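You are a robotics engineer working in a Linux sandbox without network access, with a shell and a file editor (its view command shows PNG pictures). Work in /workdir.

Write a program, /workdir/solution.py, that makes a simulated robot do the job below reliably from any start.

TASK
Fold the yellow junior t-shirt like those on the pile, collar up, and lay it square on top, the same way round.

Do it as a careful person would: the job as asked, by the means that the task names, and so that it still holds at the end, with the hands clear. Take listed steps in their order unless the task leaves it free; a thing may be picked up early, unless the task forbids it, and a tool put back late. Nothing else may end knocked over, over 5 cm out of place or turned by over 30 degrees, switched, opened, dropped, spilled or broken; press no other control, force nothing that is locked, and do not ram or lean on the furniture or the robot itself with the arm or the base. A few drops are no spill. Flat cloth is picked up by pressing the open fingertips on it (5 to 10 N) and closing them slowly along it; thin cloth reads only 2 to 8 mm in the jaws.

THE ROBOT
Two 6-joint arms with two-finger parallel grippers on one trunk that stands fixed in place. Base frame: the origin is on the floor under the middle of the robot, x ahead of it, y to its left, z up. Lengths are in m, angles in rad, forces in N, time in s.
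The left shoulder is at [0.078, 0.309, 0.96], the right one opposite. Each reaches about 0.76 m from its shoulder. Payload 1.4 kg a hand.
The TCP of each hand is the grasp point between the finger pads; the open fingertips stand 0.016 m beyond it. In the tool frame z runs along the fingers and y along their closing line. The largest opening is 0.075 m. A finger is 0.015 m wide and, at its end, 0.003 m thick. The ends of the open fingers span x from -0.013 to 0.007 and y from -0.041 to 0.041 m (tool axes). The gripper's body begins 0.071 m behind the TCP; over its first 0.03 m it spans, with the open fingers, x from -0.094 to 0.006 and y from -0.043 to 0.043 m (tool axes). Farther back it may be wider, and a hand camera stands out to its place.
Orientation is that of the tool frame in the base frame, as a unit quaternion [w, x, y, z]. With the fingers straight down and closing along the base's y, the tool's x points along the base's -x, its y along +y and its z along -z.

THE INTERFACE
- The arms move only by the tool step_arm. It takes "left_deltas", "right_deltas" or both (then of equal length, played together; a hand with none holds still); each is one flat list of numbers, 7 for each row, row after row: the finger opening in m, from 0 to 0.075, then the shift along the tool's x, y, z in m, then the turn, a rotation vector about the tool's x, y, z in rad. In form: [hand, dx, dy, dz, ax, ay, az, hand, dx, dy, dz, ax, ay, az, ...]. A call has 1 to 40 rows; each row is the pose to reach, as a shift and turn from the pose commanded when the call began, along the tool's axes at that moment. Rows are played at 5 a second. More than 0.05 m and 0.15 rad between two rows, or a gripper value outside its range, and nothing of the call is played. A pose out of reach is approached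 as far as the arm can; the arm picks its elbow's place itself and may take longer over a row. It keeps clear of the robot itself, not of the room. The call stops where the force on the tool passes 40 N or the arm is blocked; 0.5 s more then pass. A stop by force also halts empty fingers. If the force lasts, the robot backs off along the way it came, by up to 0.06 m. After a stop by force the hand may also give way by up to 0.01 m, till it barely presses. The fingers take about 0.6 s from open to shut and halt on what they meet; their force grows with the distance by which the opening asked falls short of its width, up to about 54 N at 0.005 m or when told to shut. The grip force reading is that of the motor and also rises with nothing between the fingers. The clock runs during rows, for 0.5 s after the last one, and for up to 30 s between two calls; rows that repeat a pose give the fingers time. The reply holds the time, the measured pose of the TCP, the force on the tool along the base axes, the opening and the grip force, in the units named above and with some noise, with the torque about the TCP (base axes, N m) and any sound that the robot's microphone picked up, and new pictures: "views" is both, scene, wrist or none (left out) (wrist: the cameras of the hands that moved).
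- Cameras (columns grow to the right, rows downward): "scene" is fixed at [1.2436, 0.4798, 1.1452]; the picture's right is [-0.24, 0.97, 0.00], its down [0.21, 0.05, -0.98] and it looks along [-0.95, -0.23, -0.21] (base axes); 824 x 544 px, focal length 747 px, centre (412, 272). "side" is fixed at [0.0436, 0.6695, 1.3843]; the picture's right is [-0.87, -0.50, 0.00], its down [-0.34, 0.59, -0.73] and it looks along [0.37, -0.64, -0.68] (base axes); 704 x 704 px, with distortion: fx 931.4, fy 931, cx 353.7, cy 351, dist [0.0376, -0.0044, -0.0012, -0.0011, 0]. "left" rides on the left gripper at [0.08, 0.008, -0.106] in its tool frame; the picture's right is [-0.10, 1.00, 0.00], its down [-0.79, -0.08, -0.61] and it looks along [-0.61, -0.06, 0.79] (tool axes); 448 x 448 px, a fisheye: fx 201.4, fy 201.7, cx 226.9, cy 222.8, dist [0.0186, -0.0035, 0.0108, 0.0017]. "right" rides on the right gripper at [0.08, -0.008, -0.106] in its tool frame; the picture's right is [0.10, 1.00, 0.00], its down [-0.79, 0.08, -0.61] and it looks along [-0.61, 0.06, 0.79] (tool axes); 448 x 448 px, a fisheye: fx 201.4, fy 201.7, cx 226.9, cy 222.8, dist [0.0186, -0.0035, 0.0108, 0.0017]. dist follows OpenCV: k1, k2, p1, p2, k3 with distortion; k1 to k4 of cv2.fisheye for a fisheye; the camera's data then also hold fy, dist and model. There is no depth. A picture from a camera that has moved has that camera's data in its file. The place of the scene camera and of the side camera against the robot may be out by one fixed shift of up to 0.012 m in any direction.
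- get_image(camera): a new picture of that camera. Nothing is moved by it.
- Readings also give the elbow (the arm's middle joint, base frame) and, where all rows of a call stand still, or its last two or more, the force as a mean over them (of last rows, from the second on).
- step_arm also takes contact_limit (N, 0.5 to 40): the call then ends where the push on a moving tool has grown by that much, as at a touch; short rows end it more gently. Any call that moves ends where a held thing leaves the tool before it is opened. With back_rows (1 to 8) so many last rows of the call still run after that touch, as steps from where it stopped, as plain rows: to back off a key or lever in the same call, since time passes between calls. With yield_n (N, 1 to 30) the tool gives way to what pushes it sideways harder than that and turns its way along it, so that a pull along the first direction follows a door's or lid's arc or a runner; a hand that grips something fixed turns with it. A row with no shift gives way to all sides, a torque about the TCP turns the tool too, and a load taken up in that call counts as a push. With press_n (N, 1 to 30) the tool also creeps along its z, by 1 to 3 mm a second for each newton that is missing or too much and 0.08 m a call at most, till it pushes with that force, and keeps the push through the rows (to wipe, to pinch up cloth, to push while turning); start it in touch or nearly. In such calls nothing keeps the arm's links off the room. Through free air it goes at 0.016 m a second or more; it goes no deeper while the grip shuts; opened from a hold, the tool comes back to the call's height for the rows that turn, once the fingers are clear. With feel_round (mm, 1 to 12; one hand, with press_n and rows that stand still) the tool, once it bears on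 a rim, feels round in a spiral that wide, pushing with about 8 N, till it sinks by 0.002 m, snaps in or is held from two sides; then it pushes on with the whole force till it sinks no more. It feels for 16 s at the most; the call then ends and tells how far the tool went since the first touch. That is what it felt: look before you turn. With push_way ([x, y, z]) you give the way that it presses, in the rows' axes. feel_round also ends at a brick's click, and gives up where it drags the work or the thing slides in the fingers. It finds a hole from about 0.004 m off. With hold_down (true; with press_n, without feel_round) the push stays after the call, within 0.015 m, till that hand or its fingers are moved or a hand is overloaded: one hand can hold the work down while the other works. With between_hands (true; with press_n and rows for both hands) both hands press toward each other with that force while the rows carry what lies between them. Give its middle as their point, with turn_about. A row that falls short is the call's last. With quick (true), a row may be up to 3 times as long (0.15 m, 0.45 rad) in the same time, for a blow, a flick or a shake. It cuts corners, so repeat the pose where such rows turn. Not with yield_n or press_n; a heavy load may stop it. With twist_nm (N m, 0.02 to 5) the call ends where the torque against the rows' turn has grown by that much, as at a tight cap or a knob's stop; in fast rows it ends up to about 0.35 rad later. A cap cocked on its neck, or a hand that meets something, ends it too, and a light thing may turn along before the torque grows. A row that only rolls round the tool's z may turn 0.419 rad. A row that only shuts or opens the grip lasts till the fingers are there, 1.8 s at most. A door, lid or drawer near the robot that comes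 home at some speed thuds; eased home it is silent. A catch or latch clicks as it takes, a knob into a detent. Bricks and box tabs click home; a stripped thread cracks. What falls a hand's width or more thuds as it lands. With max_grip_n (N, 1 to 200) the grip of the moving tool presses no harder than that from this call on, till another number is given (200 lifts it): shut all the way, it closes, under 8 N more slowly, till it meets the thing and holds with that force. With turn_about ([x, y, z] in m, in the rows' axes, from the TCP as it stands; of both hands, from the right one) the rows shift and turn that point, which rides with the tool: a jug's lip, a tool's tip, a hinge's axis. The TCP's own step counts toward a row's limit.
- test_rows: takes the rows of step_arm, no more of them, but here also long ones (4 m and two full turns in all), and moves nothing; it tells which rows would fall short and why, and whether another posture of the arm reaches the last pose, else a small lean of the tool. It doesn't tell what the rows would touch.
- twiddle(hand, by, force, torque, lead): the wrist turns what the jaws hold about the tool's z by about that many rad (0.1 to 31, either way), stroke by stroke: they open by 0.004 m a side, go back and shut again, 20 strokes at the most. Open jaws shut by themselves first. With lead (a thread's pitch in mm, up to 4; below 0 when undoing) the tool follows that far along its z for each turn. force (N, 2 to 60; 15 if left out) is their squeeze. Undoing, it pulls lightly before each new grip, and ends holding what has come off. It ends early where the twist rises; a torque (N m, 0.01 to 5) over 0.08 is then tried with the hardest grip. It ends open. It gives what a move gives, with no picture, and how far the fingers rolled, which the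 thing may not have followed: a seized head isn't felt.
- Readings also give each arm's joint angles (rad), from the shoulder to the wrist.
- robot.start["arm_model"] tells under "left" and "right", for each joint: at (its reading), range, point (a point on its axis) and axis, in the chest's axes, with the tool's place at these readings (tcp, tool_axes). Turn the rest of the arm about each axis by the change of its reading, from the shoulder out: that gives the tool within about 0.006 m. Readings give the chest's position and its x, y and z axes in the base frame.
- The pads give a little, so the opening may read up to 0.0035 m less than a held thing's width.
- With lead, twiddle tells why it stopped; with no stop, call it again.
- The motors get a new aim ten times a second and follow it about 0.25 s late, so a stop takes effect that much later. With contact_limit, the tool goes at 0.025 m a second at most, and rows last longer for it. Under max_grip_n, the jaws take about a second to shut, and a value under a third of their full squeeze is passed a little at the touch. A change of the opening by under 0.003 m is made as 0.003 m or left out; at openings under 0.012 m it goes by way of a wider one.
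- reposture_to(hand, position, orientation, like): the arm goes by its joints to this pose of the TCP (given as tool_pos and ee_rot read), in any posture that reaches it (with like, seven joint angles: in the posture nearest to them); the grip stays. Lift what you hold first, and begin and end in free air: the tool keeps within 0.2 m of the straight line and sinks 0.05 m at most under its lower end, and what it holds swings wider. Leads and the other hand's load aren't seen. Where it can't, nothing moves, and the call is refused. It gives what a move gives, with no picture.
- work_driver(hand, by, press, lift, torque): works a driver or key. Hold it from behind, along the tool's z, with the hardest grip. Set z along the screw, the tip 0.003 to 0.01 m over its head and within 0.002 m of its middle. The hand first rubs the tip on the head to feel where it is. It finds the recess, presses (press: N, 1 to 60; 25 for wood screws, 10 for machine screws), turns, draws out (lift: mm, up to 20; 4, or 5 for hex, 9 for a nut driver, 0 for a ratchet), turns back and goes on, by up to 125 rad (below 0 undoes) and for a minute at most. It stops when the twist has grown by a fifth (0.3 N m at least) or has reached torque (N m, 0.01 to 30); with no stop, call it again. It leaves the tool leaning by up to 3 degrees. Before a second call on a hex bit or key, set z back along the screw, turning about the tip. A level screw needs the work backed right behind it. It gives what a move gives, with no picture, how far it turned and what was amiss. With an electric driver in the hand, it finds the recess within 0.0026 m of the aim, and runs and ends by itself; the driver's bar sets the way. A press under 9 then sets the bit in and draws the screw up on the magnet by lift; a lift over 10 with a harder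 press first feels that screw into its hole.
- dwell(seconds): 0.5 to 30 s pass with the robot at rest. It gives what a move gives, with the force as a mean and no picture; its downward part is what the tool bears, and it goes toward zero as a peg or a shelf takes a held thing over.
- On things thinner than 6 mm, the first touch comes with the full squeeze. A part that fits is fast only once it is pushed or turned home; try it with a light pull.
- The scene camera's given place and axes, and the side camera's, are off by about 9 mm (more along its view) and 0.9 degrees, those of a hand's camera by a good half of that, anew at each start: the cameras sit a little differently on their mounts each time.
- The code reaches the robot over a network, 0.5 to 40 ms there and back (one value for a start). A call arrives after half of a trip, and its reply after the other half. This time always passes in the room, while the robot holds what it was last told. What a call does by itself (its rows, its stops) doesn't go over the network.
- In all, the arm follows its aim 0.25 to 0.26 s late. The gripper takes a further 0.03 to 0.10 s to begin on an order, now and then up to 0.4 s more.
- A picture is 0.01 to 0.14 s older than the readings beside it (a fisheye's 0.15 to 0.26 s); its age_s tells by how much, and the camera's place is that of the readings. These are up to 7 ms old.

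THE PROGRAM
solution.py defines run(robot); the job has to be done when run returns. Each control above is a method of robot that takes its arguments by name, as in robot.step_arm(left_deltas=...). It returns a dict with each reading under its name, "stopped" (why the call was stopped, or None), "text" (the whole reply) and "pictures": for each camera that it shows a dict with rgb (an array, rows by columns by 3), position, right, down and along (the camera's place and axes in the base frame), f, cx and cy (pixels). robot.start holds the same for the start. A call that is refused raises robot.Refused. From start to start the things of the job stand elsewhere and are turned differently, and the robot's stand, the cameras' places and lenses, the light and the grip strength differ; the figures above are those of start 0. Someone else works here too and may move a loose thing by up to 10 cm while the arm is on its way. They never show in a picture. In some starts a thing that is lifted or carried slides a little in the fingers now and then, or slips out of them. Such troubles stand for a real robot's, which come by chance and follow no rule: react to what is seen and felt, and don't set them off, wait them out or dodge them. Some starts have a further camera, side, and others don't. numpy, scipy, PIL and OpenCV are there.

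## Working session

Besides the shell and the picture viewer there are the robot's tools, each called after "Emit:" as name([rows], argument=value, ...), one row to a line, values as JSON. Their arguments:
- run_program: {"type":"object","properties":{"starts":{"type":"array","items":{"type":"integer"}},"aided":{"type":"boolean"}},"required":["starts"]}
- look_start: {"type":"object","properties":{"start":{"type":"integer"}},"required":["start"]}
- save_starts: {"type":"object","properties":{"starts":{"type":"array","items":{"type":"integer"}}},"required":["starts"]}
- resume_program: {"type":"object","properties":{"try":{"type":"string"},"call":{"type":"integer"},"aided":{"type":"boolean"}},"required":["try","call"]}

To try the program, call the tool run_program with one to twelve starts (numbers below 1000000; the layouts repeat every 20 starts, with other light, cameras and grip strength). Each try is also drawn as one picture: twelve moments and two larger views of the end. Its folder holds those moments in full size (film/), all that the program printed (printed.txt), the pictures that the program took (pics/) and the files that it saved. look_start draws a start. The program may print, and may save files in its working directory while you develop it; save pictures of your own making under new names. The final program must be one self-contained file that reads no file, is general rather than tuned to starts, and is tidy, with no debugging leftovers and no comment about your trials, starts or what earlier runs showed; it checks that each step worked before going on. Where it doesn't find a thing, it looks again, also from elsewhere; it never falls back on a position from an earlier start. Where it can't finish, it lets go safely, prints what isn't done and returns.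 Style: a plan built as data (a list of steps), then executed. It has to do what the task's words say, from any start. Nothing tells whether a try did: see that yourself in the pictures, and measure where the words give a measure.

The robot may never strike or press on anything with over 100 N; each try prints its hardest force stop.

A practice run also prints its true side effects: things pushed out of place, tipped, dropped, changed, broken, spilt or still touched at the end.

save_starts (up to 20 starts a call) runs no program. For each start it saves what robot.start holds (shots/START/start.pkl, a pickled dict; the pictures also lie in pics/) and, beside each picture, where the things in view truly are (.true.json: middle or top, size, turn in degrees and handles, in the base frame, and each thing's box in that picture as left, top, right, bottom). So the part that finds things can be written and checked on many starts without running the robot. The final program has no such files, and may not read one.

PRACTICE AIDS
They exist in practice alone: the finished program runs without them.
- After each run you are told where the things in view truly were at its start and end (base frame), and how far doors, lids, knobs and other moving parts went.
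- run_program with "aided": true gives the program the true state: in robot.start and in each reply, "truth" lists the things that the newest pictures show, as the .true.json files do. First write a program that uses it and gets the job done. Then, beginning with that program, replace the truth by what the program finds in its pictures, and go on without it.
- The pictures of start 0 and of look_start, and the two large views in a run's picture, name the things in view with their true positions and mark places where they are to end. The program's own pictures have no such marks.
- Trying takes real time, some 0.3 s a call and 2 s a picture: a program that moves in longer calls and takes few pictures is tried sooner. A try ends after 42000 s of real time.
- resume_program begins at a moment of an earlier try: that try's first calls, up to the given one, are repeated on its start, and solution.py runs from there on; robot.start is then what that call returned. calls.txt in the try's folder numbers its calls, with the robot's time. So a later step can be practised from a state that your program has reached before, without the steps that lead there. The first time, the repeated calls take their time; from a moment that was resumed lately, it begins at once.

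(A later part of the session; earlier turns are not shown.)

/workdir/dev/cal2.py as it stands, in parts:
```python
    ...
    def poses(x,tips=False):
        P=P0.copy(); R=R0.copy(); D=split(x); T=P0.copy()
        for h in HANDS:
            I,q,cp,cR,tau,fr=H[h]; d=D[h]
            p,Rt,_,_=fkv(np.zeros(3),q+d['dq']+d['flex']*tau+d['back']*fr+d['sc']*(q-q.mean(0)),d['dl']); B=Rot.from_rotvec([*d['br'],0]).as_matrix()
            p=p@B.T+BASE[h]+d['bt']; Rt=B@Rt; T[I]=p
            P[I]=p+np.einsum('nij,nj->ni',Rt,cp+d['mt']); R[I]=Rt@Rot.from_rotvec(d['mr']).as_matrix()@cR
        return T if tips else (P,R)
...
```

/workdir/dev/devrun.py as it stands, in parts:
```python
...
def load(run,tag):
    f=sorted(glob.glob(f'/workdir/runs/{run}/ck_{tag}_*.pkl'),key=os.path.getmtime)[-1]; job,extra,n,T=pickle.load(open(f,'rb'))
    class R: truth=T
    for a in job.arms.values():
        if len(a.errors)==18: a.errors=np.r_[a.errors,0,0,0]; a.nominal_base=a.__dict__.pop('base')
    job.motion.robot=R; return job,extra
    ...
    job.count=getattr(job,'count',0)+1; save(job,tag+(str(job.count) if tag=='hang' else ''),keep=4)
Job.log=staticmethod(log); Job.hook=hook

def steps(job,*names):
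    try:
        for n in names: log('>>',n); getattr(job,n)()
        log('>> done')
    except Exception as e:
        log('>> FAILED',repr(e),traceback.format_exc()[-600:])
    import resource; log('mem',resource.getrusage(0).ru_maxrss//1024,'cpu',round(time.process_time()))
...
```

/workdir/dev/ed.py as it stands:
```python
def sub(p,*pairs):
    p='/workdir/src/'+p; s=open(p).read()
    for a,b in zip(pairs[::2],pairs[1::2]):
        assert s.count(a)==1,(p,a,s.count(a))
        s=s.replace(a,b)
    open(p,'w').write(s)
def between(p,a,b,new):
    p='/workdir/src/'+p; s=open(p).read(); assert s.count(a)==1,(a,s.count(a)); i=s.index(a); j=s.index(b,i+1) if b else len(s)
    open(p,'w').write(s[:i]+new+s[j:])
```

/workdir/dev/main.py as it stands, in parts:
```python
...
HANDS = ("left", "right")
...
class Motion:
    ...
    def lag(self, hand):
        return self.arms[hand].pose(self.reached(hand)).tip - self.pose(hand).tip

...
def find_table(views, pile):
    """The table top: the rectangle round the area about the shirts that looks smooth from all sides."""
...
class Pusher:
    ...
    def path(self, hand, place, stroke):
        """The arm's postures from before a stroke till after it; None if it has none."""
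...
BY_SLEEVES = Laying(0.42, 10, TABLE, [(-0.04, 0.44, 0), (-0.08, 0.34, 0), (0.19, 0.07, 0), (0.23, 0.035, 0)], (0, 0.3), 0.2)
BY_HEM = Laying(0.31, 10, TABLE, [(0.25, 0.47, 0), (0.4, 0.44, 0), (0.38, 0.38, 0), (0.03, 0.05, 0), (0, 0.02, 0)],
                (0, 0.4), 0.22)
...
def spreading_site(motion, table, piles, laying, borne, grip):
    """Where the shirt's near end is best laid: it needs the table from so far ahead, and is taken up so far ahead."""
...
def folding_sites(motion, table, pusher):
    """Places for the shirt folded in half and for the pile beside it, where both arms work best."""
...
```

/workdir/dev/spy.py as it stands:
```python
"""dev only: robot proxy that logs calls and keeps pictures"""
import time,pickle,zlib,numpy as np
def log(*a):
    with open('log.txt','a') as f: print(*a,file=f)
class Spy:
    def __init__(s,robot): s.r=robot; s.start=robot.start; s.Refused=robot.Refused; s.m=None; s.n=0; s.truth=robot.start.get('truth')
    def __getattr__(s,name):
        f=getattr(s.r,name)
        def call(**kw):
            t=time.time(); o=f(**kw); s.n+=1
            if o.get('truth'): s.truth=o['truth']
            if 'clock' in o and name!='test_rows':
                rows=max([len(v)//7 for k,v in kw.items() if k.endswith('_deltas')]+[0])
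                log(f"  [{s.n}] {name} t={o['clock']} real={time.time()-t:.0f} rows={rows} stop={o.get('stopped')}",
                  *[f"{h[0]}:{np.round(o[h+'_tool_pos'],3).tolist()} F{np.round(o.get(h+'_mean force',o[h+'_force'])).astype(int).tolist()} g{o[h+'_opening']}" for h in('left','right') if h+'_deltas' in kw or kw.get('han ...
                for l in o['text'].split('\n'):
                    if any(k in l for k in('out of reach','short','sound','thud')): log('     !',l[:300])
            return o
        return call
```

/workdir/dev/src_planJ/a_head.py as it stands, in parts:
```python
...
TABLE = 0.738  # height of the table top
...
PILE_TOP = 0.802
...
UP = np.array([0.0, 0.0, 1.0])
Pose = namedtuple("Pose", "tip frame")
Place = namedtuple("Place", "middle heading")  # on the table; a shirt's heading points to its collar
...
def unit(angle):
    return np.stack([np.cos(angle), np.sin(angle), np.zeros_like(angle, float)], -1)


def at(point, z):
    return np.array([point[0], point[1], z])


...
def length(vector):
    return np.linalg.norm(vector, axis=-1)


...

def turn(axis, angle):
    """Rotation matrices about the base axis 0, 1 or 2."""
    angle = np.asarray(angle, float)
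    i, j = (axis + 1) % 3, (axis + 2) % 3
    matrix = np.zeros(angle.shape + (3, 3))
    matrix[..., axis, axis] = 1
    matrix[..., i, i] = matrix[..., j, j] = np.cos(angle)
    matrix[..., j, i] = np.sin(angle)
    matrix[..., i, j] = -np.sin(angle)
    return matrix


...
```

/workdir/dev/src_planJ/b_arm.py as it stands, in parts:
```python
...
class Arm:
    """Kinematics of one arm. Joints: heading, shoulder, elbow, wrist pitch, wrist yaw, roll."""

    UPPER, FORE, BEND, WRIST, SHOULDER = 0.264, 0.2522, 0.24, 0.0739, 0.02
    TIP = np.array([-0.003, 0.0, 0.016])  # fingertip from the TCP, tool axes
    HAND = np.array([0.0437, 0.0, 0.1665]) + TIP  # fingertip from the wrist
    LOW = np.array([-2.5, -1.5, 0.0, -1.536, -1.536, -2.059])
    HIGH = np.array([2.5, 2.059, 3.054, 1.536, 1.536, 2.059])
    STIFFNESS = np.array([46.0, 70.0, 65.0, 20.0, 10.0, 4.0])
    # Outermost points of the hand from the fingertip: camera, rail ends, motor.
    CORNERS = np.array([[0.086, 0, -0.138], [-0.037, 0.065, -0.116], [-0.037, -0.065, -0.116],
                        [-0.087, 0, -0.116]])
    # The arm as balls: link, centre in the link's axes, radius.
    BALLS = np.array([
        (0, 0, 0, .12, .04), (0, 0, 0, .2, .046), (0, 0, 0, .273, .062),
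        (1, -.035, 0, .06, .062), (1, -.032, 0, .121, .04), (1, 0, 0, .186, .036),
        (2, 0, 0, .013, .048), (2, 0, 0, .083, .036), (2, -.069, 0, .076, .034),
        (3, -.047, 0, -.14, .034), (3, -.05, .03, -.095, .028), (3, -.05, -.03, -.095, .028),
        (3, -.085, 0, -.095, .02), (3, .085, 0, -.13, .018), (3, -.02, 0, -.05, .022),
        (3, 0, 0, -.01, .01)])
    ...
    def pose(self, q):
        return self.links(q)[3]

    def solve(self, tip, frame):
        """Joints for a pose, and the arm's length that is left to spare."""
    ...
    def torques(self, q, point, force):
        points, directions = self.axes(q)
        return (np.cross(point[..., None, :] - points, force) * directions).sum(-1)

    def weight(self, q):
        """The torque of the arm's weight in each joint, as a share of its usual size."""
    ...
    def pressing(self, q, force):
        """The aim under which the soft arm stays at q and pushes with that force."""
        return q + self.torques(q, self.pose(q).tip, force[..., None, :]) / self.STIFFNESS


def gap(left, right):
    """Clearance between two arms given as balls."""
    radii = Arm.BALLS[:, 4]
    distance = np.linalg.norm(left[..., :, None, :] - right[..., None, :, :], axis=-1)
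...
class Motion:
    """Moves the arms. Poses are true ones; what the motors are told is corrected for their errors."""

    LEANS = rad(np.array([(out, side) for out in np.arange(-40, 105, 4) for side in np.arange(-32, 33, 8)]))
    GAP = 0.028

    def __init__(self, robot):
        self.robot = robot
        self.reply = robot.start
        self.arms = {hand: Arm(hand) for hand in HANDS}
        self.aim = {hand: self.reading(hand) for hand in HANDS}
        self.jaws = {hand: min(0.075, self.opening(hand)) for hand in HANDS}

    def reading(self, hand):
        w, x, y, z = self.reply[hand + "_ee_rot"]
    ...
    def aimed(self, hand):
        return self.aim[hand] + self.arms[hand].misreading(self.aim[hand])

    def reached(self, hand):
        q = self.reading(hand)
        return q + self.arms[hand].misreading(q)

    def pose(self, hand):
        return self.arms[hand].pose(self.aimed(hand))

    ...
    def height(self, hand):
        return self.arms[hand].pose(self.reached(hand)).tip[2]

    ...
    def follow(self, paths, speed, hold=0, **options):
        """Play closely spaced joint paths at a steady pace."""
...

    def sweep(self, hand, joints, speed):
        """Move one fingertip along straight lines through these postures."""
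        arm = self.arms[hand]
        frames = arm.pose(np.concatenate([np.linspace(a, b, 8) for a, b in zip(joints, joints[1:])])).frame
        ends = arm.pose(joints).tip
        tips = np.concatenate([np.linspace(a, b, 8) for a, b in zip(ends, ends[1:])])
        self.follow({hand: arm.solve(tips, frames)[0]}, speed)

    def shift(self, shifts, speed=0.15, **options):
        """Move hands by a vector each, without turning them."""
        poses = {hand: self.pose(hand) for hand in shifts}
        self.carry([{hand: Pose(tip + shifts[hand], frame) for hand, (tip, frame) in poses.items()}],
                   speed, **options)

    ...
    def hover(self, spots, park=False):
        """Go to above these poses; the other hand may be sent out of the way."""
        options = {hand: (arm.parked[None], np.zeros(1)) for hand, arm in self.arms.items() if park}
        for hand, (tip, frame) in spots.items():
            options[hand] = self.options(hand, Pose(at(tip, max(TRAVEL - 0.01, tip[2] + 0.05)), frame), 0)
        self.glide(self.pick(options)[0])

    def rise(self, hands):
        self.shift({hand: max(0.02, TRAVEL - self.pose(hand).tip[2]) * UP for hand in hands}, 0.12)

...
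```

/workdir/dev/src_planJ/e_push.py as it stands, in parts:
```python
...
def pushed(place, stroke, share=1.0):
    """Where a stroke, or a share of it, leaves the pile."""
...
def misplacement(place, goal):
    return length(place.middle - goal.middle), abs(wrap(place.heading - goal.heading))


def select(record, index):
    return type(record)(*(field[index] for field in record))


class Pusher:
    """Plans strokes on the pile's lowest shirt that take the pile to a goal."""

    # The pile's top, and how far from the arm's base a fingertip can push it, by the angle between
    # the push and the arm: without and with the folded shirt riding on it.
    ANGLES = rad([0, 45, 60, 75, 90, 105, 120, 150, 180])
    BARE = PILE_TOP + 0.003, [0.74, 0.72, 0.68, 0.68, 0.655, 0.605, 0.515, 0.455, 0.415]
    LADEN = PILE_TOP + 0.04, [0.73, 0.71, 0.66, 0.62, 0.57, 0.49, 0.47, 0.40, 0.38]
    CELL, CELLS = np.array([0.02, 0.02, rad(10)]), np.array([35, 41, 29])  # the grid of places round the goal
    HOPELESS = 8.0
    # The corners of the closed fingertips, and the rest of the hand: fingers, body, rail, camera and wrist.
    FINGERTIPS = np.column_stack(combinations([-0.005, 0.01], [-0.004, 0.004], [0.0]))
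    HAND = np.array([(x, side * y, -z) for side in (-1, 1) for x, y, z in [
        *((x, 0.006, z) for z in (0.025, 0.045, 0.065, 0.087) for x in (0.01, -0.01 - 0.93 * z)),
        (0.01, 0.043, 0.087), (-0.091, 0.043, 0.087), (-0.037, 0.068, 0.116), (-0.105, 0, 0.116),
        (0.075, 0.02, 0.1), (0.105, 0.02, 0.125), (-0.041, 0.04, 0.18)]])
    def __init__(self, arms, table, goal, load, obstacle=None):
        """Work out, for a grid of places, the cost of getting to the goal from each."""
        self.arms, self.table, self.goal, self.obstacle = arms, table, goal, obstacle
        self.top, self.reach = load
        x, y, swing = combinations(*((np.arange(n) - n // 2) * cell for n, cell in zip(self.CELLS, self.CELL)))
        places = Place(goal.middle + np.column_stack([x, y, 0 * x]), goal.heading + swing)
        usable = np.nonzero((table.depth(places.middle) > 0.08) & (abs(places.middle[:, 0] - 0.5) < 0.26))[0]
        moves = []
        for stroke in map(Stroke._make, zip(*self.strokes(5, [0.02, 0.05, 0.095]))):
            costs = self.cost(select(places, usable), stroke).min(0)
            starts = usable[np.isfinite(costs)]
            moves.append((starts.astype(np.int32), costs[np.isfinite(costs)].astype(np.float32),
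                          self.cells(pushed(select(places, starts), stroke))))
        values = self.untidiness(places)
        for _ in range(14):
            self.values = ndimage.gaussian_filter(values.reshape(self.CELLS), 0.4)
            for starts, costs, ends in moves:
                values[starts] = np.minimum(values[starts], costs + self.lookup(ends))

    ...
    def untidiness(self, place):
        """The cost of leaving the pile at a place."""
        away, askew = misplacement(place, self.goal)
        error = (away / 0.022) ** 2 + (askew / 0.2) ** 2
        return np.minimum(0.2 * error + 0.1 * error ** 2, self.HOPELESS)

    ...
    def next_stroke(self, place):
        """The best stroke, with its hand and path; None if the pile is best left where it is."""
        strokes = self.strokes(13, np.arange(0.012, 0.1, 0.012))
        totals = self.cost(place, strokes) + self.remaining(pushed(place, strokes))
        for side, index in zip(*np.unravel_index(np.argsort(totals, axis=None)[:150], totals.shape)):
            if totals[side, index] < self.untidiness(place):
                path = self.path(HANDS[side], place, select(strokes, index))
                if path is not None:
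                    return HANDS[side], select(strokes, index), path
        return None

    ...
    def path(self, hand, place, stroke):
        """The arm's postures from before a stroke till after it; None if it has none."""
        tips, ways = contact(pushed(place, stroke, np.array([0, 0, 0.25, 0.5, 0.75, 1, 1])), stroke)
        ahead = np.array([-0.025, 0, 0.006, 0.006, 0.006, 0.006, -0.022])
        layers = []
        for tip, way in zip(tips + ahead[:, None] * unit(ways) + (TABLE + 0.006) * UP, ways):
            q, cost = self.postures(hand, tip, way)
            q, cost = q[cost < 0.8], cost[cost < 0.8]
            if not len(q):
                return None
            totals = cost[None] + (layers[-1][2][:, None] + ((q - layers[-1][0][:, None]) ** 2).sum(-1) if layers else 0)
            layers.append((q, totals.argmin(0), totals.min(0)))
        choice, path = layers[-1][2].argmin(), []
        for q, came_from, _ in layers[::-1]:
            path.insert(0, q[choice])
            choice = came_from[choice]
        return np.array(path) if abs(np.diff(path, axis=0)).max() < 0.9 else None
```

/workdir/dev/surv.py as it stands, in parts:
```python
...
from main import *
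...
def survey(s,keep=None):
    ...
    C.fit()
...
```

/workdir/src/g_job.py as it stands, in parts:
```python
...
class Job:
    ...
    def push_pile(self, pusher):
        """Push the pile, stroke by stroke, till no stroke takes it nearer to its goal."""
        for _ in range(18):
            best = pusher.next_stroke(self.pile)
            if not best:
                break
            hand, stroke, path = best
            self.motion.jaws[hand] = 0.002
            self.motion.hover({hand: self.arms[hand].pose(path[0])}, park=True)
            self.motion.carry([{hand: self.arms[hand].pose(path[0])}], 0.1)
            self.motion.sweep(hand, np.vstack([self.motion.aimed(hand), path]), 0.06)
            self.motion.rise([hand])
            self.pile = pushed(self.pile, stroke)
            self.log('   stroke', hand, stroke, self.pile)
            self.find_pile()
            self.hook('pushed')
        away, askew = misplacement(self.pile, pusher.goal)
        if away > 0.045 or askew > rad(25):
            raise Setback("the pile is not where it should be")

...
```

Emit:
run_program(starts=[16,6,3], aided=true)

```text
start 16: the program ran to its end; ended at 42 s after 51 calls; force stops 0; side effects: none; picture: runs/068_start16/film.png
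truly, at the start (base frame, m): yellow junior t-shirt middle [0.409, -0.032, 0.77], its own corners (two of the hem, then the upper outer ends) [[0.375, -0.045, 0.742], [0.421, -0.053, 0.742], [0.47, -0.1, 0.741], [0.378, 0.058, 0.741]], the middle of its top edge [0.466, 0.0, 0.741], 21% lying open; folded yellow t-shirt middle [0.485, -0.338, 0.792], turned -94.0 degrees; folded yellow t-shirt middle [0.484, -0.34, 0.771], turned -92.0 degrees; folded yellow t-shirt middle [0.49, -0.347, 0.75], turned -95.0 degrees
truly, at the end (base frame, m): yellow junior t-shirt middle [0.409, -0.032, 0.77], its own corners (two of the hem, then the upper outer ends) [[0.375, -0.045, 0.742], [0.421, -0.053, 0.742], [0.47, -0.1, 0.741], [0.378, 0.058, 0.741]], the middle of its top edge [0.466, 0.0, 0.741], 21% lying open; folded yellow t-shirt middle [0.485, -0.338, 0.792], turned -94.0 degrees; folded yellow t-shirt middle [0.484, -0.34, 0.771], turned -92.0 degrees; folded yellow t-shirt middle [0.49, -0.347, 0.75], turned -95.0 degrees

start 6: the program ran to its end; ended at 43 s after 51 calls; force stops 0; side effects: none; picture: runs/068_start6/film.png
truly, at the start (base frame, m): yellow junior t-shirt middle [0.441, 0.092, 0.77], its own corners (two of the hem, then the upper outer ends) [[0.41, 0.074, 0.742], [0.457, 0.073, 0.742], [0.513, 0.035, 0.741], [0.395, 0.176, 0.741]], the middle of its top edge [0.491, 0.134, 0.741], 21% lying open
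truly, at the end (base frame, m): yellow junior t-shirt middle [0.441, 0.092, 0.77], its own corners (two of the hem, then the upper outer ends) [[0.41, 0.074, 0.742], [0.457, 0.073, 0.742], [0.513, 0.035, 0.741], [0.395, 0.176, 0.741]], the middle of its top edge [0.491, 0.134, 0.741], 21% lying open

start 3: the program ran to its end; ended at 43 s after 51 calls; force stops 0; side effects: none; picture: runs/068_start3/film.png
truly, at the start (base frame, m): yellow junior t-shirt middle [0.59, -0.16, 0.77], its own corners (two of the hem, then the upper outer ends) [[0.555, -0.171, 0.742], [0.601, -0.181, 0.742], [0.648, -0.231, 0.741], [0.563, -0.068, 0.741]], the middle of its top edge [0.648, -0.13, 0.741], 21% lying open; folded yellow t-shirt middle [0.514, -0.533, 0.792], turned -102.0 degrees; folded yellow t-shirt middle [0.512, -0.54, 0.771], turned -101.0 degrees
truly, at the end (base frame, m): yellow junior t-shirt middle [0.59, -0.16, 0.77], its own corners (two of the hem, then the upper outer ends) [[0.555, -0.171, 0.742], [0.601, -0.181, 0.742], [0.648, -0.231, 0.741], [0.563, -0.068, 0.741]], the middle of its top edge [0.648, -0.13, 0.741], 21% lying open; folded yellow t-shirt middle [0.514, -0.533, 0.792], turned -102.0 degrees; folded yellow t-shirt middle [0.512, -0.54, 0.771], turned -101.0 degrees; folded yellow t-shirt middle [0.517, -0.545, 0.75], turned -103.0 degrees
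```

```bash
cd /workdir && cat > /tmp/fr.py <<'EOF'
import sys; sys.path.insert(0,'/workdir/dev')
from devrun import *
np.set_printoptions(precision=1)
for s in (16,6,3):
    D=pickle.load(open(f'runs/068_start{s}/fr.pkl','rb'))
    for h in HANDS:
        A=np.array([d[h][0] for d in D]); R=np.array([d[h][1] for d in D]); lag=(R-A)*1e3
        if s==16 and h=='left':
            for i in range(24): print((A[i]-A[i-1])*1e3,lag[i])
        sg=np.sign(np.diff(A,axis=0,prepend=A[:1]))
        for blk in range(3):
            idx=np.array([blk*16+k for k in (3,7,11,15)])
            f=-(lag[idx]*sg[idx]).mean(0); print(s,h[0],blk,'fric',f,'sag',lag[idx].mean(0),'w',np.round(D[blk*16][h][2],2).tolist())
EOF
python3 /tmp/fr.py
```

```text
[-281.4  300.5 -394.1  106.4  118.3 -302.8] [-7.3 -9.9 -5.6  7.6 -7.9  6.1]
[  8.    8.   11.9 -20.   20.1 -30. ] [ -8.8  -7.4 -13.3  13.   -7.    7.4]
[  8.    8.   11.9 -20.   20.1 -30. ] [ -7.8  -7.7 -11.9   9.  -10.5   2.5]
[  8.    8.   11.9 -20.   20.1 -30. ] [ -6.3  -8.1  -7.7   5.7 -10.5   6.5]
[ -8.   -8.  -11.9  20.  -20.1  30. ] [ -4.   -1.4   5.4  -5.1   4.9 -10.1]
[ -8.   -8.  -11.9  20.  -20.1  30. ] [  2.6   6.1   8.2  -4.6   7.7 -10.5]
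[ -8.   -8.  -11.9  20.  -20.1  30. ] [ 3.8 12.7  6.  -4.3 10.6 -5.5]
[ -8.   -8.  -11.9  20.  -20.1  30. ] [  9.   12.9  18.2 -18.1   5.1  -3.7]
[ -8.    8.  -12.1  20.2  20.1 -30. ] [ 7.4  5.5  9.1 -9.4 -8.5  7.1]
[ -8.    8.  -12.1  20.2  20.1 -30. ] [ 4.9 -1.8 13.  -9.1 -8.7  4.5]
[ -8.    8.  -12.1  20.2  20.1 -30. ] [  3.7  -9.5  17.4 -14.2  -8.1   5.4]
[ -8.    8.  -12.1  20.2  20.1 -30. ] [  5.2 -10.7  11.6  -6.6  -8.8   3.9]
[  8.   -8.   12.1 -20.2 -20.1  30. ] [ 1.7 -2.7 -0.3  0.1  0.7 -1.8]
[  8.   -8.   12.1 -20.2 -20.1  30. ] [ -4.8   5.3 -10.1  13.1   8.3 -11.3]
[  8.   -8.   12.1 -20.2 -20.1  30. ] [-4.9  9.9 -3.9  6.7  8.1 -5.3]
[  8.   -8.   12.1 -20.2 -20.1  30. ] [-5.8 14.  -8.3 10.1  7.2 -6.2]
[   23.6   664.  -1000.9   122.4   -23.     45.9] [ -2.3  -1.8  12.1 -14.    4.7  -8.7]
[  8.   -8.  -12.   20.  -20.1  30. ] [ -4.4   4.6  19.  -15.1   6.9  -7.1]
[  8.   -8.  -12.   20.  -20.1  30. ] [ -3.8  10.4  33.5 -26.1   5.9  -7.5]
[  8.   -8.  -12.1  20.  -20.1  30. ] [-3.5 21.6  7.  -6.8  7.  -9.5]
[ -8.    8.   12.1 -20.   20.1 -30. ] [-0.7 12.1 -1.8  7.8 -6.7  4.6]
[ -8.    8.   12.  -20.   20.1 -30. ] [ 5.9  0.3  6.4 -3.3 -8.4  3.5]
[ -8.    8.   12.  -20.   20.1 -30. ] [ 6.1 -8.5 10.6 -3.7 -8.9  6.3]
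[ -8.    8.   12.  -20.   20.1 -30. ] [  3.9 -15.4  -2.    5.5  -3.5   4.5]
16 l 0 fric [ 6.6 11.4 11.4 10.1  7.9  5.1] sag [ 0.5  2.   3.4 -2.2 -1.8  0.1] w [0.0, 0.89, 1.03, 0.42, -0.06, -0.0]
16 l 1 fric [ 4.4 16.4  6.9  8.6  7.4  7.7] sag [ 0.5  0.8  4.4 -2.7 -0.4 -2.4] w [0.0, 1.51, 1.13, 0.7, -0.03, 0.0]
16 l 2 fric [ 4.8  6.4 11.2  8.6  9.5  8.1] sag [-1.1  0.1  5.3 -0.6  1.1 -1.3] w [0.0, 0.56, 1.01, 0.46, 0.01, 0.0]
16 r 0 fric [ 3.7 12.7 10.4  7.8 10.   6.6] sag [-0.6  4.5 -0.3 -0.2  1.7 -0. ] w [0.0, 0.88, 1.04, 0.42, 0.06, 0.0]
16 r 1 fric [ 5.3 17.   8.2  9.8  7.8  7.4] sag [ 0.8  4.7 -1.9  4.5  0.4  0.3] w [0.0, 1.52, 1.12, 0.68, 0.06, -0.0]
16 r 2 fric [4.6 7.6 6.9 8.2 7.9 3.3] sag [ 1.4  1.9 -1.5  3.7  0.   1.8] w [0.0, 0.55, 1.0, 0.4, -0.02, -0.0]
6 l 0 fric [ 4.9 13.2  6.6  6.1  7.5 10.8] sag [ 1.1  2.   1.9  1.  -1.2 -1.7] w [0.0, 0.89, 1.03, 0.42, -0.06, -0.0]
6 l 1 fric [ 4.5 13.8  4.8  7.7  6.9 11.2] sag [ 0.3  3.7 -2.5  7.1 -1.4  0.8] w [0.0, 1.51, 1.12, 0.67, -0.06, 0.0]
6 l 2 fric [5.  7.5 8.4 7.7 8.1 8.9] sag [ 0.2  2.2 -3.7  5.2 -0.9  0.3] w [0.0, 0.57, 1.0, 0.41, 0.02, 0.0]
6 r 0 fric [ 5.2 11.  12.4 12.2  8.7  9.3] sag [ 0.1  2.   2.9 -1.3  1.3  0.9] w [0.0, 0.88, 1.04, 0.42, 0.06, 0.0]
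6 r 1 fric [ 5.  15.  15.  13.8  6.5  7.5] sag [-0.5  3.8  2.8  1.4  3.1 -0.6] w [0.0, 1.53, 1.13, 0.73, 0.05, -0.0]
6 r 2 fric [5.1 8.3 9.8 9.  8.2 9.9] sag [ 1.6  1.8  1.5  0.9 -1.4  1.5] w [0.0, 0.58, 1.01, 0.47, -0.01, -0.0]
3 l 0 fric [ 4.1 10.8  8.8  8.3  6.8  7.8] sag [0.5 1.8 2.1 3.  0.8 1.3] w [0.0, 0.89, 1.05, 0.47, -0.03, 0.0]
3 l 1 fric [ 3.9 16.4  7.6  9.2  9.7  8.8] sag [0.7 2.8 2.9 0.6 2.6 1.2] w [0.0, 1.51, 1.12, 0.67, -0.03, 0.0]
3 l 2 fric [ 4.6 10.   5.9  8.   6.6  7.4] sag [ 0.6 -0.5  3.4 -0.1  1.9  0.8] w [0.0, 0.56, 0.99, 0.38, 0.02, 0.0]
3 r 0 fric [ 5.  11.8 10.6  7.8  7.1  7.4] sag [ 0.3 -0.2  0.6  3.8 -1.1  1.4] w [0.0, 0.9, 1.05, 0.45, 0.06, 0.0]
3 r 1 fric [ 5.5 17.7  2.7  3.2  8.8  8.9] sag [-0.5  0.6  2.7 -2.4 -0.3 -2.4] w [0.0, 1.52, 1.13, 0.7, 0.05, -0.0]
3 r 2 fric [5.5 5.5 8.9 9.6 6.7 7.2] sag [-1.2 -0.9  3.4 -0.3 -0.  -1.7] w [0.0, 0.58, 1.01, 0.47, 0.01, 0.0]
```

```bash
cd /workdir
cat > /tmp/e.py <<'EOF'
import sys; sys.path.insert(0,'/workdir/dev')
from ed import *
sub('b_arm.py','''    STIFFNESS = np.array([46.0, 70.0, 65.0, 20.0, 10.0, 4.0])
''','''    STIFFNESS = np.array([46.0, 70.0, 65.0, 20.0, 10.0, 4.0])
    # How far friction keeps each joint behind its aim, at least and for the weight it bears; how far it sags.
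    FRICTION, FRICTION_BY_WEIGHT, SAG = np.array([[4.8, 2, 9, 8.5, 8, 8], [0, 9.5, 0, 0, 0, 0], [0, 2, 2, 1, 0, 0]]) / 1000
''','''        return q + self.torques(q, self.pose(q).tip, force[..., None, :]) / self.STIFFNESS
''','''        return q + self.torques(q, self.pose(q).tip, force[..., None, :]) / self.STIFFNESS

    def trailing(self, q, senses):
        """By how much the joints stay short of their aim while they turn in these senses."""
        return (self.FRICTION + self.FRICTION_BY_WEIGHT * self.weight(q)) * senses - self.SAG
''')
between('b_arm.py','    def sweep(','    def shift(','''    def sweep(self, hand, poses, forces, speed):
        """Move one fingertip exactly along straight lines, making up for friction and for the forces it exerts."""
        def densely(first, rest):
            rows = np.vstack([first, rest])
            return np.vstack([first, *(np.linspace(a, b, 9)[1:] for a, b in zip(rows, rows[1:]))])

        arm, start = self.arms[hand], self.reached(hand)
        tips = densely(arm.pose(start).tip, poses.tip)
        q = arm.solve(tips, arm.pose(densely(start, arm.solve(*poses)[0])).frame)[0]
        senses = np.tanh(np.diff(q, axis=0) / (0.3 * length(np.diff(tips, axis=0))[:, None] + 1e-6))
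        aims = arm.pressing(q, densely(np.zeros(3), forces))[1:] + arm.trailing(q[1:], senses)
        self.follow({hand: np.vstack([self.aimed(hand), aims])}, speed)

    def push(self, hand, poses, forces):
        """From above, feel for the table, then go through these poses on it, just clear of it."""
        tip, frame = select(poses, [0])
        self.sweep(hand, Pose(tip + np.outer([0.05, 0.015, -0.01], UP), frame[[0, 0, 0]]), np.zeros((3, 3)), 0.08)
        level = self.height(hand) - tip[0, 2]
        self.log('    level %.4f' % level)  # DEV
        self.sweep(hand, Pose(poses.tip + (0.0055 + (level if -0.006 < level < 0.012 else 0)) * UP, poses.frame), forces, 0.06)
        self.log('    end %.4f' % (self.height(hand) - poses.tip[-1, 2] - level))  # DEV
        self.rise([hand])

''')
sub('b_arm.py','''    GAP = 0.028
''','''    GAP = 0.028
    log = staticmethod(lambda *a: None)  # DEV
''')
sub('e_push.py','''def select(record, index):
    return type(record)(*(field[index] for field in record))


''','')
sub('a_head.py','''def turn(axis, angle):''','''def select(record, index):
    return type(record)(*(field[index] for field in record))


def turn(axis, angle):''')
sub('e_push.py','''    # The pile's top, and how far from the arm's base a fingertip can push it, by the angle between
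    # the push and the arm: without and with the folded shirt riding on it.
''','''    # Without and with the folded shirt riding on it: the pile's top, the force that slides it, how near its goal
    # it should end, and how far from the arm's base it can be pushed, by the angle between push and arm.
''','BARE = PILE_TOP + 0.003, [','BARE = PILE_TOP + 0.003, 2.0, 0.03, [','LADEN = PILE_TOP + 0.04, [','LADEN = PILE_TOP + 0.04, 2.4, 0.022, [',
'self.top, self.reach = load','self.top, self.force, self.tolerance, self.reach = load',
'error = (away / 0.022) ** 2 + (askew / 0.2) ** 2','error = (away ** 2 + (0.12 * askew) ** 2) / self.tolerance ** 2',
'np.arange(0.012, 0.1, 0.012)','np.arange(0.018, 0.1, 0.011)',
'''        """The arm's postures from before a stroke till after it; None if it has none."""''','''        """The hand's poses from before a stroke till after it, and the forces it exerts; None if it has none."""''',
'''        ahead = np.array([-0.025, 0, 0.006, 0.006, 0.006, 0.006, -0.022])''','''        ahead, loaded = np.array([[-0.025, 0, 0.003, 0.003, 0.003, 0.003, -0.02], [0, 0.3, 1, 1, 1, 1, 0]])''',
'(TABLE + 0.006) * UP','TABLE * UP',
'''        return np.array(path) if abs(np.diff(path, axis=0)).max() < 0.9 else None''','''        if abs(np.diff(path, axis=0)).max() < 0.9:
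            return self.arms[hand].pose(np.array(path)), self.force * loaded[:, None] * unit(ways)
        return None''')
between('g_job.py','            hand, stroke, path = best','            self.pile = pushed','''            hand, stroke, (poses, forces) = best
            self.motion.jaws[hand] = 0.002
            self.motion.hover({hand: select(poses, 0)}, park=True)
            self.motion.push(hand, poses, forces)
''')
EOF
python3 /tmp/e.py && python3 dev/build.py && sed -i 's/^Job.log=staticmethod(log);/Job.log=Motion.log=staticmethod(log);/' dev/devrun.py && cat > dev/t_plan.py <<'EOF'
from surv import *
class M(Motion):
    def __init__(s,arms): s.arms=arms; s.aim={h:arms[h].parked for h in HANDS}
P=lambda p:'(%.2f %.2f %d)'%(*p.middle[:2],np.degrees(p.heading))
import os
def get(s):
    f=f'/tmp/tab{s}.pkl'
    if not os.path.exists(f):
        C,sh,pl=survey(s); pile=Place(at(pl['centre'],0),rad(pl['yaw']+90)); pickle.dump((C.arms,find_table(C.views,pile.middle),pile,sh),open(f,'wb'))
    return pickle.load(open(f,'rb'))
def sim(pu,p):
    L=[]
    for k in range(14):
        r=pu.next_stroke(p)
        if r is None: break
        h,st,_=r; L.append('%s%d:%.2f'%(h[0],st.face,st.distance)); p=pushed(p,st)
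    d,an=misplacement(p,pu.goal); return f'{" ".join(L)} left {d:.3f} {np.degrees(an):.0f}',p
if __name__=='__main__':
  for s in map(int,sys.argv[1:]):
    arms,T,pile,sh=get(s); m=M(arms)
    t=time.time(); pu=Pusher(arms,T,pile,Pusher.LADEN); t0=time.time()-t; t=time.time(); A,B,c=folding_sites(m,T,pu); t=time.time()-t
    S1=spreading_site(m,T,[pile],BY_SLEEVES,-.02,.02); S2=spreading_site(m,T,[pile,B],BY_HEM,.08,.19)
    print(f'{s} pile {P(pile)} S1 {P(S1)} S2 {P(S2)} A {P(A)} B {P(B)} cost {c:.2f} {t0:.0f}+{t:.0f}s')
    o,p=sim(Pusher(arms,T,B,Pusher.BARE),pile); print('    out',o,'| back',sim(pu,p)[0],flush=True)
EOF
cd dev && (python3 t_plan.py 0 1 2 3 4 5 6 7 8 9 > /tmp/p1.log 2>&1 & python3 t_plan.py 10 11 12 13 14 15 16 17 18 19 > /tmp/p2.log 2>&1; wait); cat /tmp/p1.log /tmp/p2.log
```

```text
0 pile (0.54 0.17 55) S1 (0.34 0.32 0) S2 (0.34 -0.20 45) A (0.54 0.02 45) B (0.46 0.36 80) cost 3.37 3+1s
    out l2:0.05 r0:0.10 r0:0.08 l0:0.06 left 0.002 1 | back l2:0.07 l2:0.10 l3:0.06 left 0.004 2
1 pile (0.47 -0.47 7) S1 (0.34 0.16 -14) S2 (0.28 0.12 0) A (0.51 -0.02 55) B (0.43 -0.28 59) cost 0.87 4+1s
    out r1:0.05 r1:0.06 r1:0.08 left 0.006 10 | back r3:0.10 r3:0.10 left 0.010 4
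2 pile (0.44 -0.32 -24) S1 (0.34 0.12 -14) S2 (0.28 0.16 0) A (0.51 0.02 55) B (0.43 -0.24 50) cost 0.90 4+1s
    out r1:0.05 r1:0.05 left 0.015 7 | back l3:0.06 r3:0.05 left 0.008 5
3 pile (0.51 -0.53 -12) S1 (0.37 0.04 0) S2 (0.28 0.08 0) A (0.51 -0.02 55) B (0.46 -0.32 80) cost 1.02 2+1s
    out r1:0.02 r1:0.10 r1:0.10 r1:0.10 l3:0.05 l2:0.04 left 0.004 2 | back r2:0.08 r3:0.08 r3:0.06 left 0.005 2
4 pile (0.69 -0.09 50) S1 (0.34 0.20 -14) S2 (0.28 0.32 -14) A (0.54 -0.06 55) B (0.52 0.28 80) cost 2.39 2+1s
    out l3:0.02 r0:0.06 r0:0.02 l2:0.03 r0:0.05 l2:0.04 r0:0.04 l2:0.05 r0:0.07 l2:0.10 r0:0.10 r0:0.10 r0:0.08 r0:0.10 left 0.010 1 | back l2:0.10 l2:0.10 l2:0.08 l3:0.10 l3:0.05 left 0.006 0
5 pile (0.47 -0.35 12) S1 (0.34 0.16 -14) S2 (0.28 0.16 0) A (0.51 0.02 55) B (0.43 -0.24 50) cost 0.71 3+1s
    out r1:0.10 r1:0.02 left 0.006 1 | back r3:0.10 l3:0.02 left 0.001 0
6 pile (0.69 0.01 31) S1 (0.34 0.32 -14) S2 (0.31 -0.20 29) A (0.54 -0.06 55) B (0.52 0.28 80) cost 2.16 3+1s
    out l3:0.02 r1:0.04 l3:0.10 r1:0.06 l3:0.10 r1:0.10 r1:0.10 r1:0.10 r1:0.05 l0:0.08 left 0.013 0 | back l3:0.10 l3:0.10 l3:0.10 l3:0.03 left 0.004 1
7 pile (0.56 -0.33 -13) S1 (0.37 0.04 0) S2 (0.28 0.16 0) A (0.51 0.06 45) B (0.46 -0.24 50) cost 0.81 3+1s
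    out r1:0.10 r1:0.08 l3:0.02 l2:0.06 left 0.001 1 | back r3:0.10 r0:0.05 left 0.005 1
8 pile (0.55 -0.47 -25) S1 (0.37 0.00 0) S2 (0.28 0.08 0) A (0.51 -0.02 55) B (0.43 -0.32 70) cost 0.98 3+1s
    out r1:0.07 r1:0.08 r1:0.10 r1:0.04 l2:0.08 l2:0.05 left 0.010 1 | back r3:0.06 r3:0.10 r0:0.07 left 0.006 1
9 pile (0.39 -0.27 13) S1 (0.34 0.16 -14) S2 (0.28 0.16 0) A (0.51 0.02 55) B (0.43 -0.24 50) cost 0.95 4+1s
    out l3:0.04 r1:0.03 r0:0.04 left 0.007 1 | back r3:0.02 r1:0.06 l3:0.06 left 0.007 2
10 pile (0.43 -0.31 -2) S1 (0.34 0.16 -14) S2 (0.28 0.04 0) A (0.51 -0.06 45) B (0.40 -0.36 80) cost 0.91 4+1s
    out l3:0.06 r2:0.06 r0:0.05 left 0.007 1 | back r0:0.06 r3:0.06 r1:0.04 left 0.003 2
11 pile (0.54 -0.44 31) S1 (0.34 0.12 -14) S2 (0.28 0.08 0) A (0.51 -0.02 55) B (0.46 -0.32 80) cost 0.76 3+1s
    out r3:0.04 r0:0.10 r0:0.10 r0:0.07 r0:0.05 l2:0.10 l2:0.06 left 0.006 1 | back r2:0.04 r3:0.10 r3:0.02 left 0.008 1
12 pile (0.48 -0.48 4) S1 (0.34 0.16 -14) S2 (0.28 0.08 0) A (0.51 -0.02 55) B (0.43 -0.32 80) cost 0.91 3+1s
    out r1:0.04 r1:0.05 r1:0.08 r0:0.05 r2:0.04 left 0.006 0 | back r2:0.08 r3:0.10 left 0.008 5
13 pile (0.50 -0.15 -14) S1 (0.37 0.20 0) S2 (0.28 0.28 -14) A (0.51 0.06 45) B (0.46 -0.24 50) cost 0.74 3+1s
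    out l3:0.10 r1:0.06 r3:0.04 left 0.012 1 | back r0:0.05 r1:0.04 left 0.012 4
14 pile (0.29 -0.42 13) S1 (0.34 0.16 -14) S2 (0.28 0.08 0) A (0.51 -0.02 55) B (0.40 -0.32 70) cost 0.86 3+1s
    out r3:0.05 r1:0.10 r1:0.06 l3:0.10 r1:0.04 r0:0.05 left 0.004 0 | back r2:0.06 r2:0.10 left 0.008 2
15 pile (0.39 -0.39 32) S1 (0.34 0.16 -14) S2 (0.28 0.12 0) A (0.51 -0.02 55) B (0.40 -0.28 80) cost 0.89 4+1s
    out r1:0.04 r0:0.07 left 0.009 1 | back r2:0.07 r3:0.04 left 0.005 1
16 pile (0.48 -0.34 -4) S1 (0.34 0.12 -14) S2 (0.28 0.16 0) A (0.51 0.02 55) B (0.43 -0.24 50) cost 0.67 4+1s
    out r1:0.06 r1:0.05 left 0.006 4 | back r3:0.08 r3:0.03 left 0.003 1
17 pile (0.47 -0.22 14) S1 (0.34 0.20 -14) S2 (0.28 0.16 0) A (0.51 0.02 55) B (0.43 -0.24 50) cost 0.68 4+1s
    out r1:0.04 l2:0.05 left 0.014 1 | back r0:0.05 r3:0.05 left 0.008 1
18 pile (0.64 -0.13 71) S1 (0.34 0.24 0) S2 (0.28 0.24 0) A (0.47 0.14 45) B (0.58 -0.20 80) cost 1.14 2+1s
    out l2:0.05 r0:0.08 l2:0.10 left 0.015 1 | back r3:0.05 r0:0.05 left 0.007 0
19 pile (0.45 -0.47 -28) S1 (0.34 0.16 -14) S2 (0.28 0.12 0) A (0.51 -0.02 55) B (0.43 -0.28 59) cost 0.95 3+1s
    out r1:0.10 r1:0.10 left 0.019 6 | back r3:0.10 r3:0.10 left 0.006 0
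```

```bash
cd /workdir && cat > solution.py <<'EOF'
import sys; sys.path.insert(0,'/workdir/dev')
from devrun import *
def run(robot):
    job,_=start(robot)
    steps(job,'survey','open_out','spread','fetch_pile','fold_in_half','fold_onto_pile','inspect','return_pile')
EOF
```

```text
(no output)
```

Emit:
run_program(starts=[16,10,13,7,3,14], aided=true)

```text
start 16: the program ran to its end; ended at 192 s after 59 calls; force stops 0; side effects: junior pile was pushed out of place; picture: runs/069_start16/film.png
truly, at the start (base frame, m): yellow junior t-shirt middle [0.409, -0.032, 0.77], its own corners (two of the hem, then the upper outer ends) [[0.375, -0.045, 0.742], [0.421, -0.053, 0.742], [0.47, -0.1, 0.741], [0.378, 0.058, 0.741]], the middle of its top edge [0.466, 0.0, 0.741], 21% lying open; folded yellow t-shirt middle [0.485, -0.338, 0.792], turned -94.0 degrees; folded yellow t-shirt middle [0.484, -0.34, 0.771], turned -92.0 degrees; folded yellow t-shirt middle [0.49, -0.347, 0.75], turned -95.0 degrees
truly, at the end (base frame, m): yellow junior t-shirt middle [0.47, 0.16, 0.747], its own corners (two of the hem, then the upper outer ends) [[0.259, 0.32, 0.742], [0.265, 0.02, 0.742], [0.564, -0.017, 0.748], [0.587, 0.316, 0.741]], the middle of its top edge [0.639, 0.155, 0.742], 84% lying open; folded yellow t-shirt middle [0.426, -0.238, 0.792], turned -35.0 degrees; folded yellow t-shirt middle [0.422, -0.242, 0.771], turned -34.0 degrees; folded yellow t-shirt middle [0.429, -0.24, 0.75], turned -36.0 degrees

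start 10: the program ran to its end; ended at 202 s after 62 calls; force stops 0; side effects: junior pile was pushed out of place; picture: runs/069_start10/film.png
truly, at the start (base frame, m): yellow junior t-shirt middle [0.37, -0.038, 0.77], its own corners (two of the hem, then the upper outer ends) [[0.334, -0.039, 0.742], [0.374, -0.062, 0.742], [0.405, -0.123, 0.741], [0.371, 0.057, 0.741]], the middle of its top edge [0.434, -0.027, 0.741], 20% lying open; folded yellow t-shirt middle [0.43, -0.311, 0.792], turned -92.0 degrees; folded yellow t-shirt middle [0.429, -0.311, 0.771], turned -91.0 degrees; folded yellow t-shirt middle [0.434, -0.319, 0.75], turned -93.0 degrees
truly, at the end (base frame, m): yellow junior t-shirt middle [0.471, 0.044, 0.746], its own corners (two of the hem, then the upper outer ends) [[0.277, 0.188, 0.744], [0.266, -0.109, 0.742], [0.576, -0.155, 0.741], [0.563, 0.195, 0.741]], the middle of its top edge [0.659, 0.053, 0.742], 85% lying open; folded yellow t-shirt middle [0.419, -0.365, 0.792], turned -9.0 degrees; folded yellow t-shirt middle [0.425, -0.367, 0.771], turned -7.0 degrees; folded yellow t-shirt middle [0.431, -0.365, 0.75], turned -11.0 degrees

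start 13: the program ran to its end; ended at 206 s after 62 calls; force stops 0; side effects: junior pile was pushed out of place; picture: runs/069_start13/film.png
truly, at the start (base frame, m): yellow junior t-shirt middle [0.534, 0.145, 0.77], its own corners (two of the hem, then the upper outer ends) [[0.498, 0.152, 0.742], [0.533, 0.12, 0.742], [0.55, 0.055, 0.741], [0.555, 0.238, 0.741]], the middle of its top edge [0.599, 0.142, 0.741], 20% lying open; folded yellow t-shirt middle [0.504, -0.154, 0.792], turned -104.0 degrees; folded yellow t-shirt middle [0.502, -0.159, 0.771], turned -103.0 degrees; folded yellow t-shirt middle [0.507, -0.164, 0.75], turned -105.0 degrees
truly, at the end (base frame, m): yellow junior t-shirt middle [0.464, 0.227, 0.742], its own corners (two of the hem, then the upper outer ends) [[0.315, 0.433, 0.742], [0.29, 0.143, 0.646], [0.504, 0.06, 0.741], [0.595, 0.369, 0.741]], the middle of its top edge [0.657, 0.177, 0.742], 80% lying open; folded yellow t-shirt middle [0.456, -0.236, 0.792], turned -47.0 degrees; folded yellow t-shirt middle [0.453, -0.241, 0.771], turned -46.0 degrees; folded yellow t-shirt middle [0.456, -0.231, 0.75], turned -51.0 degrees

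start 7: the program ran to its end; ended at 244 s after 77 calls; force stops 0; side effects: junior pile was pushed out of place; picture: runs/069_start7/film.png
truly, at the start (base frame, m): yellow junior t-shirt middle [0.558, 0.028, 0.77], its own corners (two of the hem, then the upper outer ends) [[0.527, 0.009, 0.742], [0.574, 0.01, 0.742], [0.632, -0.026, 0.741], [0.509, 0.11, 0.741]], the middle of its top edge [0.606, 0.072, 0.741], 20% lying open; folded yellow t-shirt middle [0.557, -0.33, 0.792], turned -103.0 degrees
truly, at the end (base frame, m): yellow junior t-shirt middle [0.475, 0.146, 0.743], its own corners (two of the hem, then the upper outer ends) [[0.291, 0.302, 0.698], [0.279, 0.018, 0.722], [0.594, -0.07, 0.742], [0.569, 0.315, 0.741]], the middle of its top edge [0.653, 0.151, 0.742], 83% lying open; folded yellow t-shirt middle [0.465, -0.236, 0.792], turned -33.0 degrees; folded yellow t-shirt middle [0.461, -0.239, 0.771], turned -32.0 degrees; folded yellow t-shirt middle [0.46, -0.239, 0.75], turned -32.0 degrees

start 3: the program ran to its end; ended at 296 s after 92 calls; force stops 0; side effects: junior pile was pushed out of place; picture: runs/069_start3/film.png
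truly, at the start (base frame, m): yellow junior t-shirt middle [0.59, -0.16, 0.77], its own corners (two of the hem, then the upper outer ends) [[0.555, -0.171, 0.742], [0.601, -0.181, 0.742], [0.648, -0.231, 0.741], [0.563, -0.068, 0.741]], the middle of its top edge [0.648, -0.13, 0.741], 21% lying open; folded yellow t-shirt middle [0.514, -0.533, 0.792], turned -102.0 degrees; folded yellow t-shirt middle [0.512, -0.54, 0.771], turned -101.0 degrees
truly, at the end (base frame, m): yellow junior t-shirt middle [0.472, 0.07, 0.74], its own corners (two of the hem, then the upper outer ends) [[0.281, 0.221, 0.691], [0.292, -0.079, 0.689], [0.561, -0.147, 0.741], [0.587, 0.224, 0.741]], the middle of its top edge [0.662, 0.078, 0.742], 86% lying open; folded yellow t-shirt middle [0.42, -0.312, 0.792], turned -29.0 degrees; folded yellow t-shirt middle [0.415, -0.315, 0.771], turned -28.0 degrees; folded yellow t-shirt middle [0.419, -0.312, 0.75], turned -28.0 degrees

start 14: the program ran to its end; ended at 250 s after 78 calls; force stops 0; side effects: junior pile was pushed out of place; picture: runs/069_start14/film.png
truly, at the start (base frame, m): yellow junior t-shirt middle [0.286, -0.206, 0.77], its own corners (two of the hem, then the upper outer ends) [[0.251, -0.215, 0.742], [0.297, -0.229, 0.742], [0.34, -0.281, 0.741], [0.265, -0.113, 0.741]], the middle of its top edge [0.346, -0.18, 0.741], 21% lying open; folded yellow t-shirt middle [0.291, -0.421, 0.792], turned -77.0 degrees; folded yellow t-shirt middle [0.29, -0.417, 0.771], turned -76.0 degrees; folded yellow t-shirt middle [0.298, -0.42, 0.75], turned -79.0 degrees
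truly, at the end (base frame, m): yellow junior t-shirt middle [0.474, 0.077, 0.746], its own corners (two of the hem, then the upper outer ends) [[0.286, 0.225, 0.741], [0.26, -0.072, 0.742], [0.554, -0.097, 0.748], [0.556, 0.239, 0.741]], the middle of its top edge [0.668, 0.083, 0.742], 87% lying open; folded yellow t-shirt middle [0.391, -0.323, 0.792], turned -18.0 degrees; folded yellow t-shirt middle [0.393, -0.323, 0.771], turned -17.0 degrees; folded yellow t-shirt middle [0.388, -0.322, 0.75], turned -20.0 degrees
```

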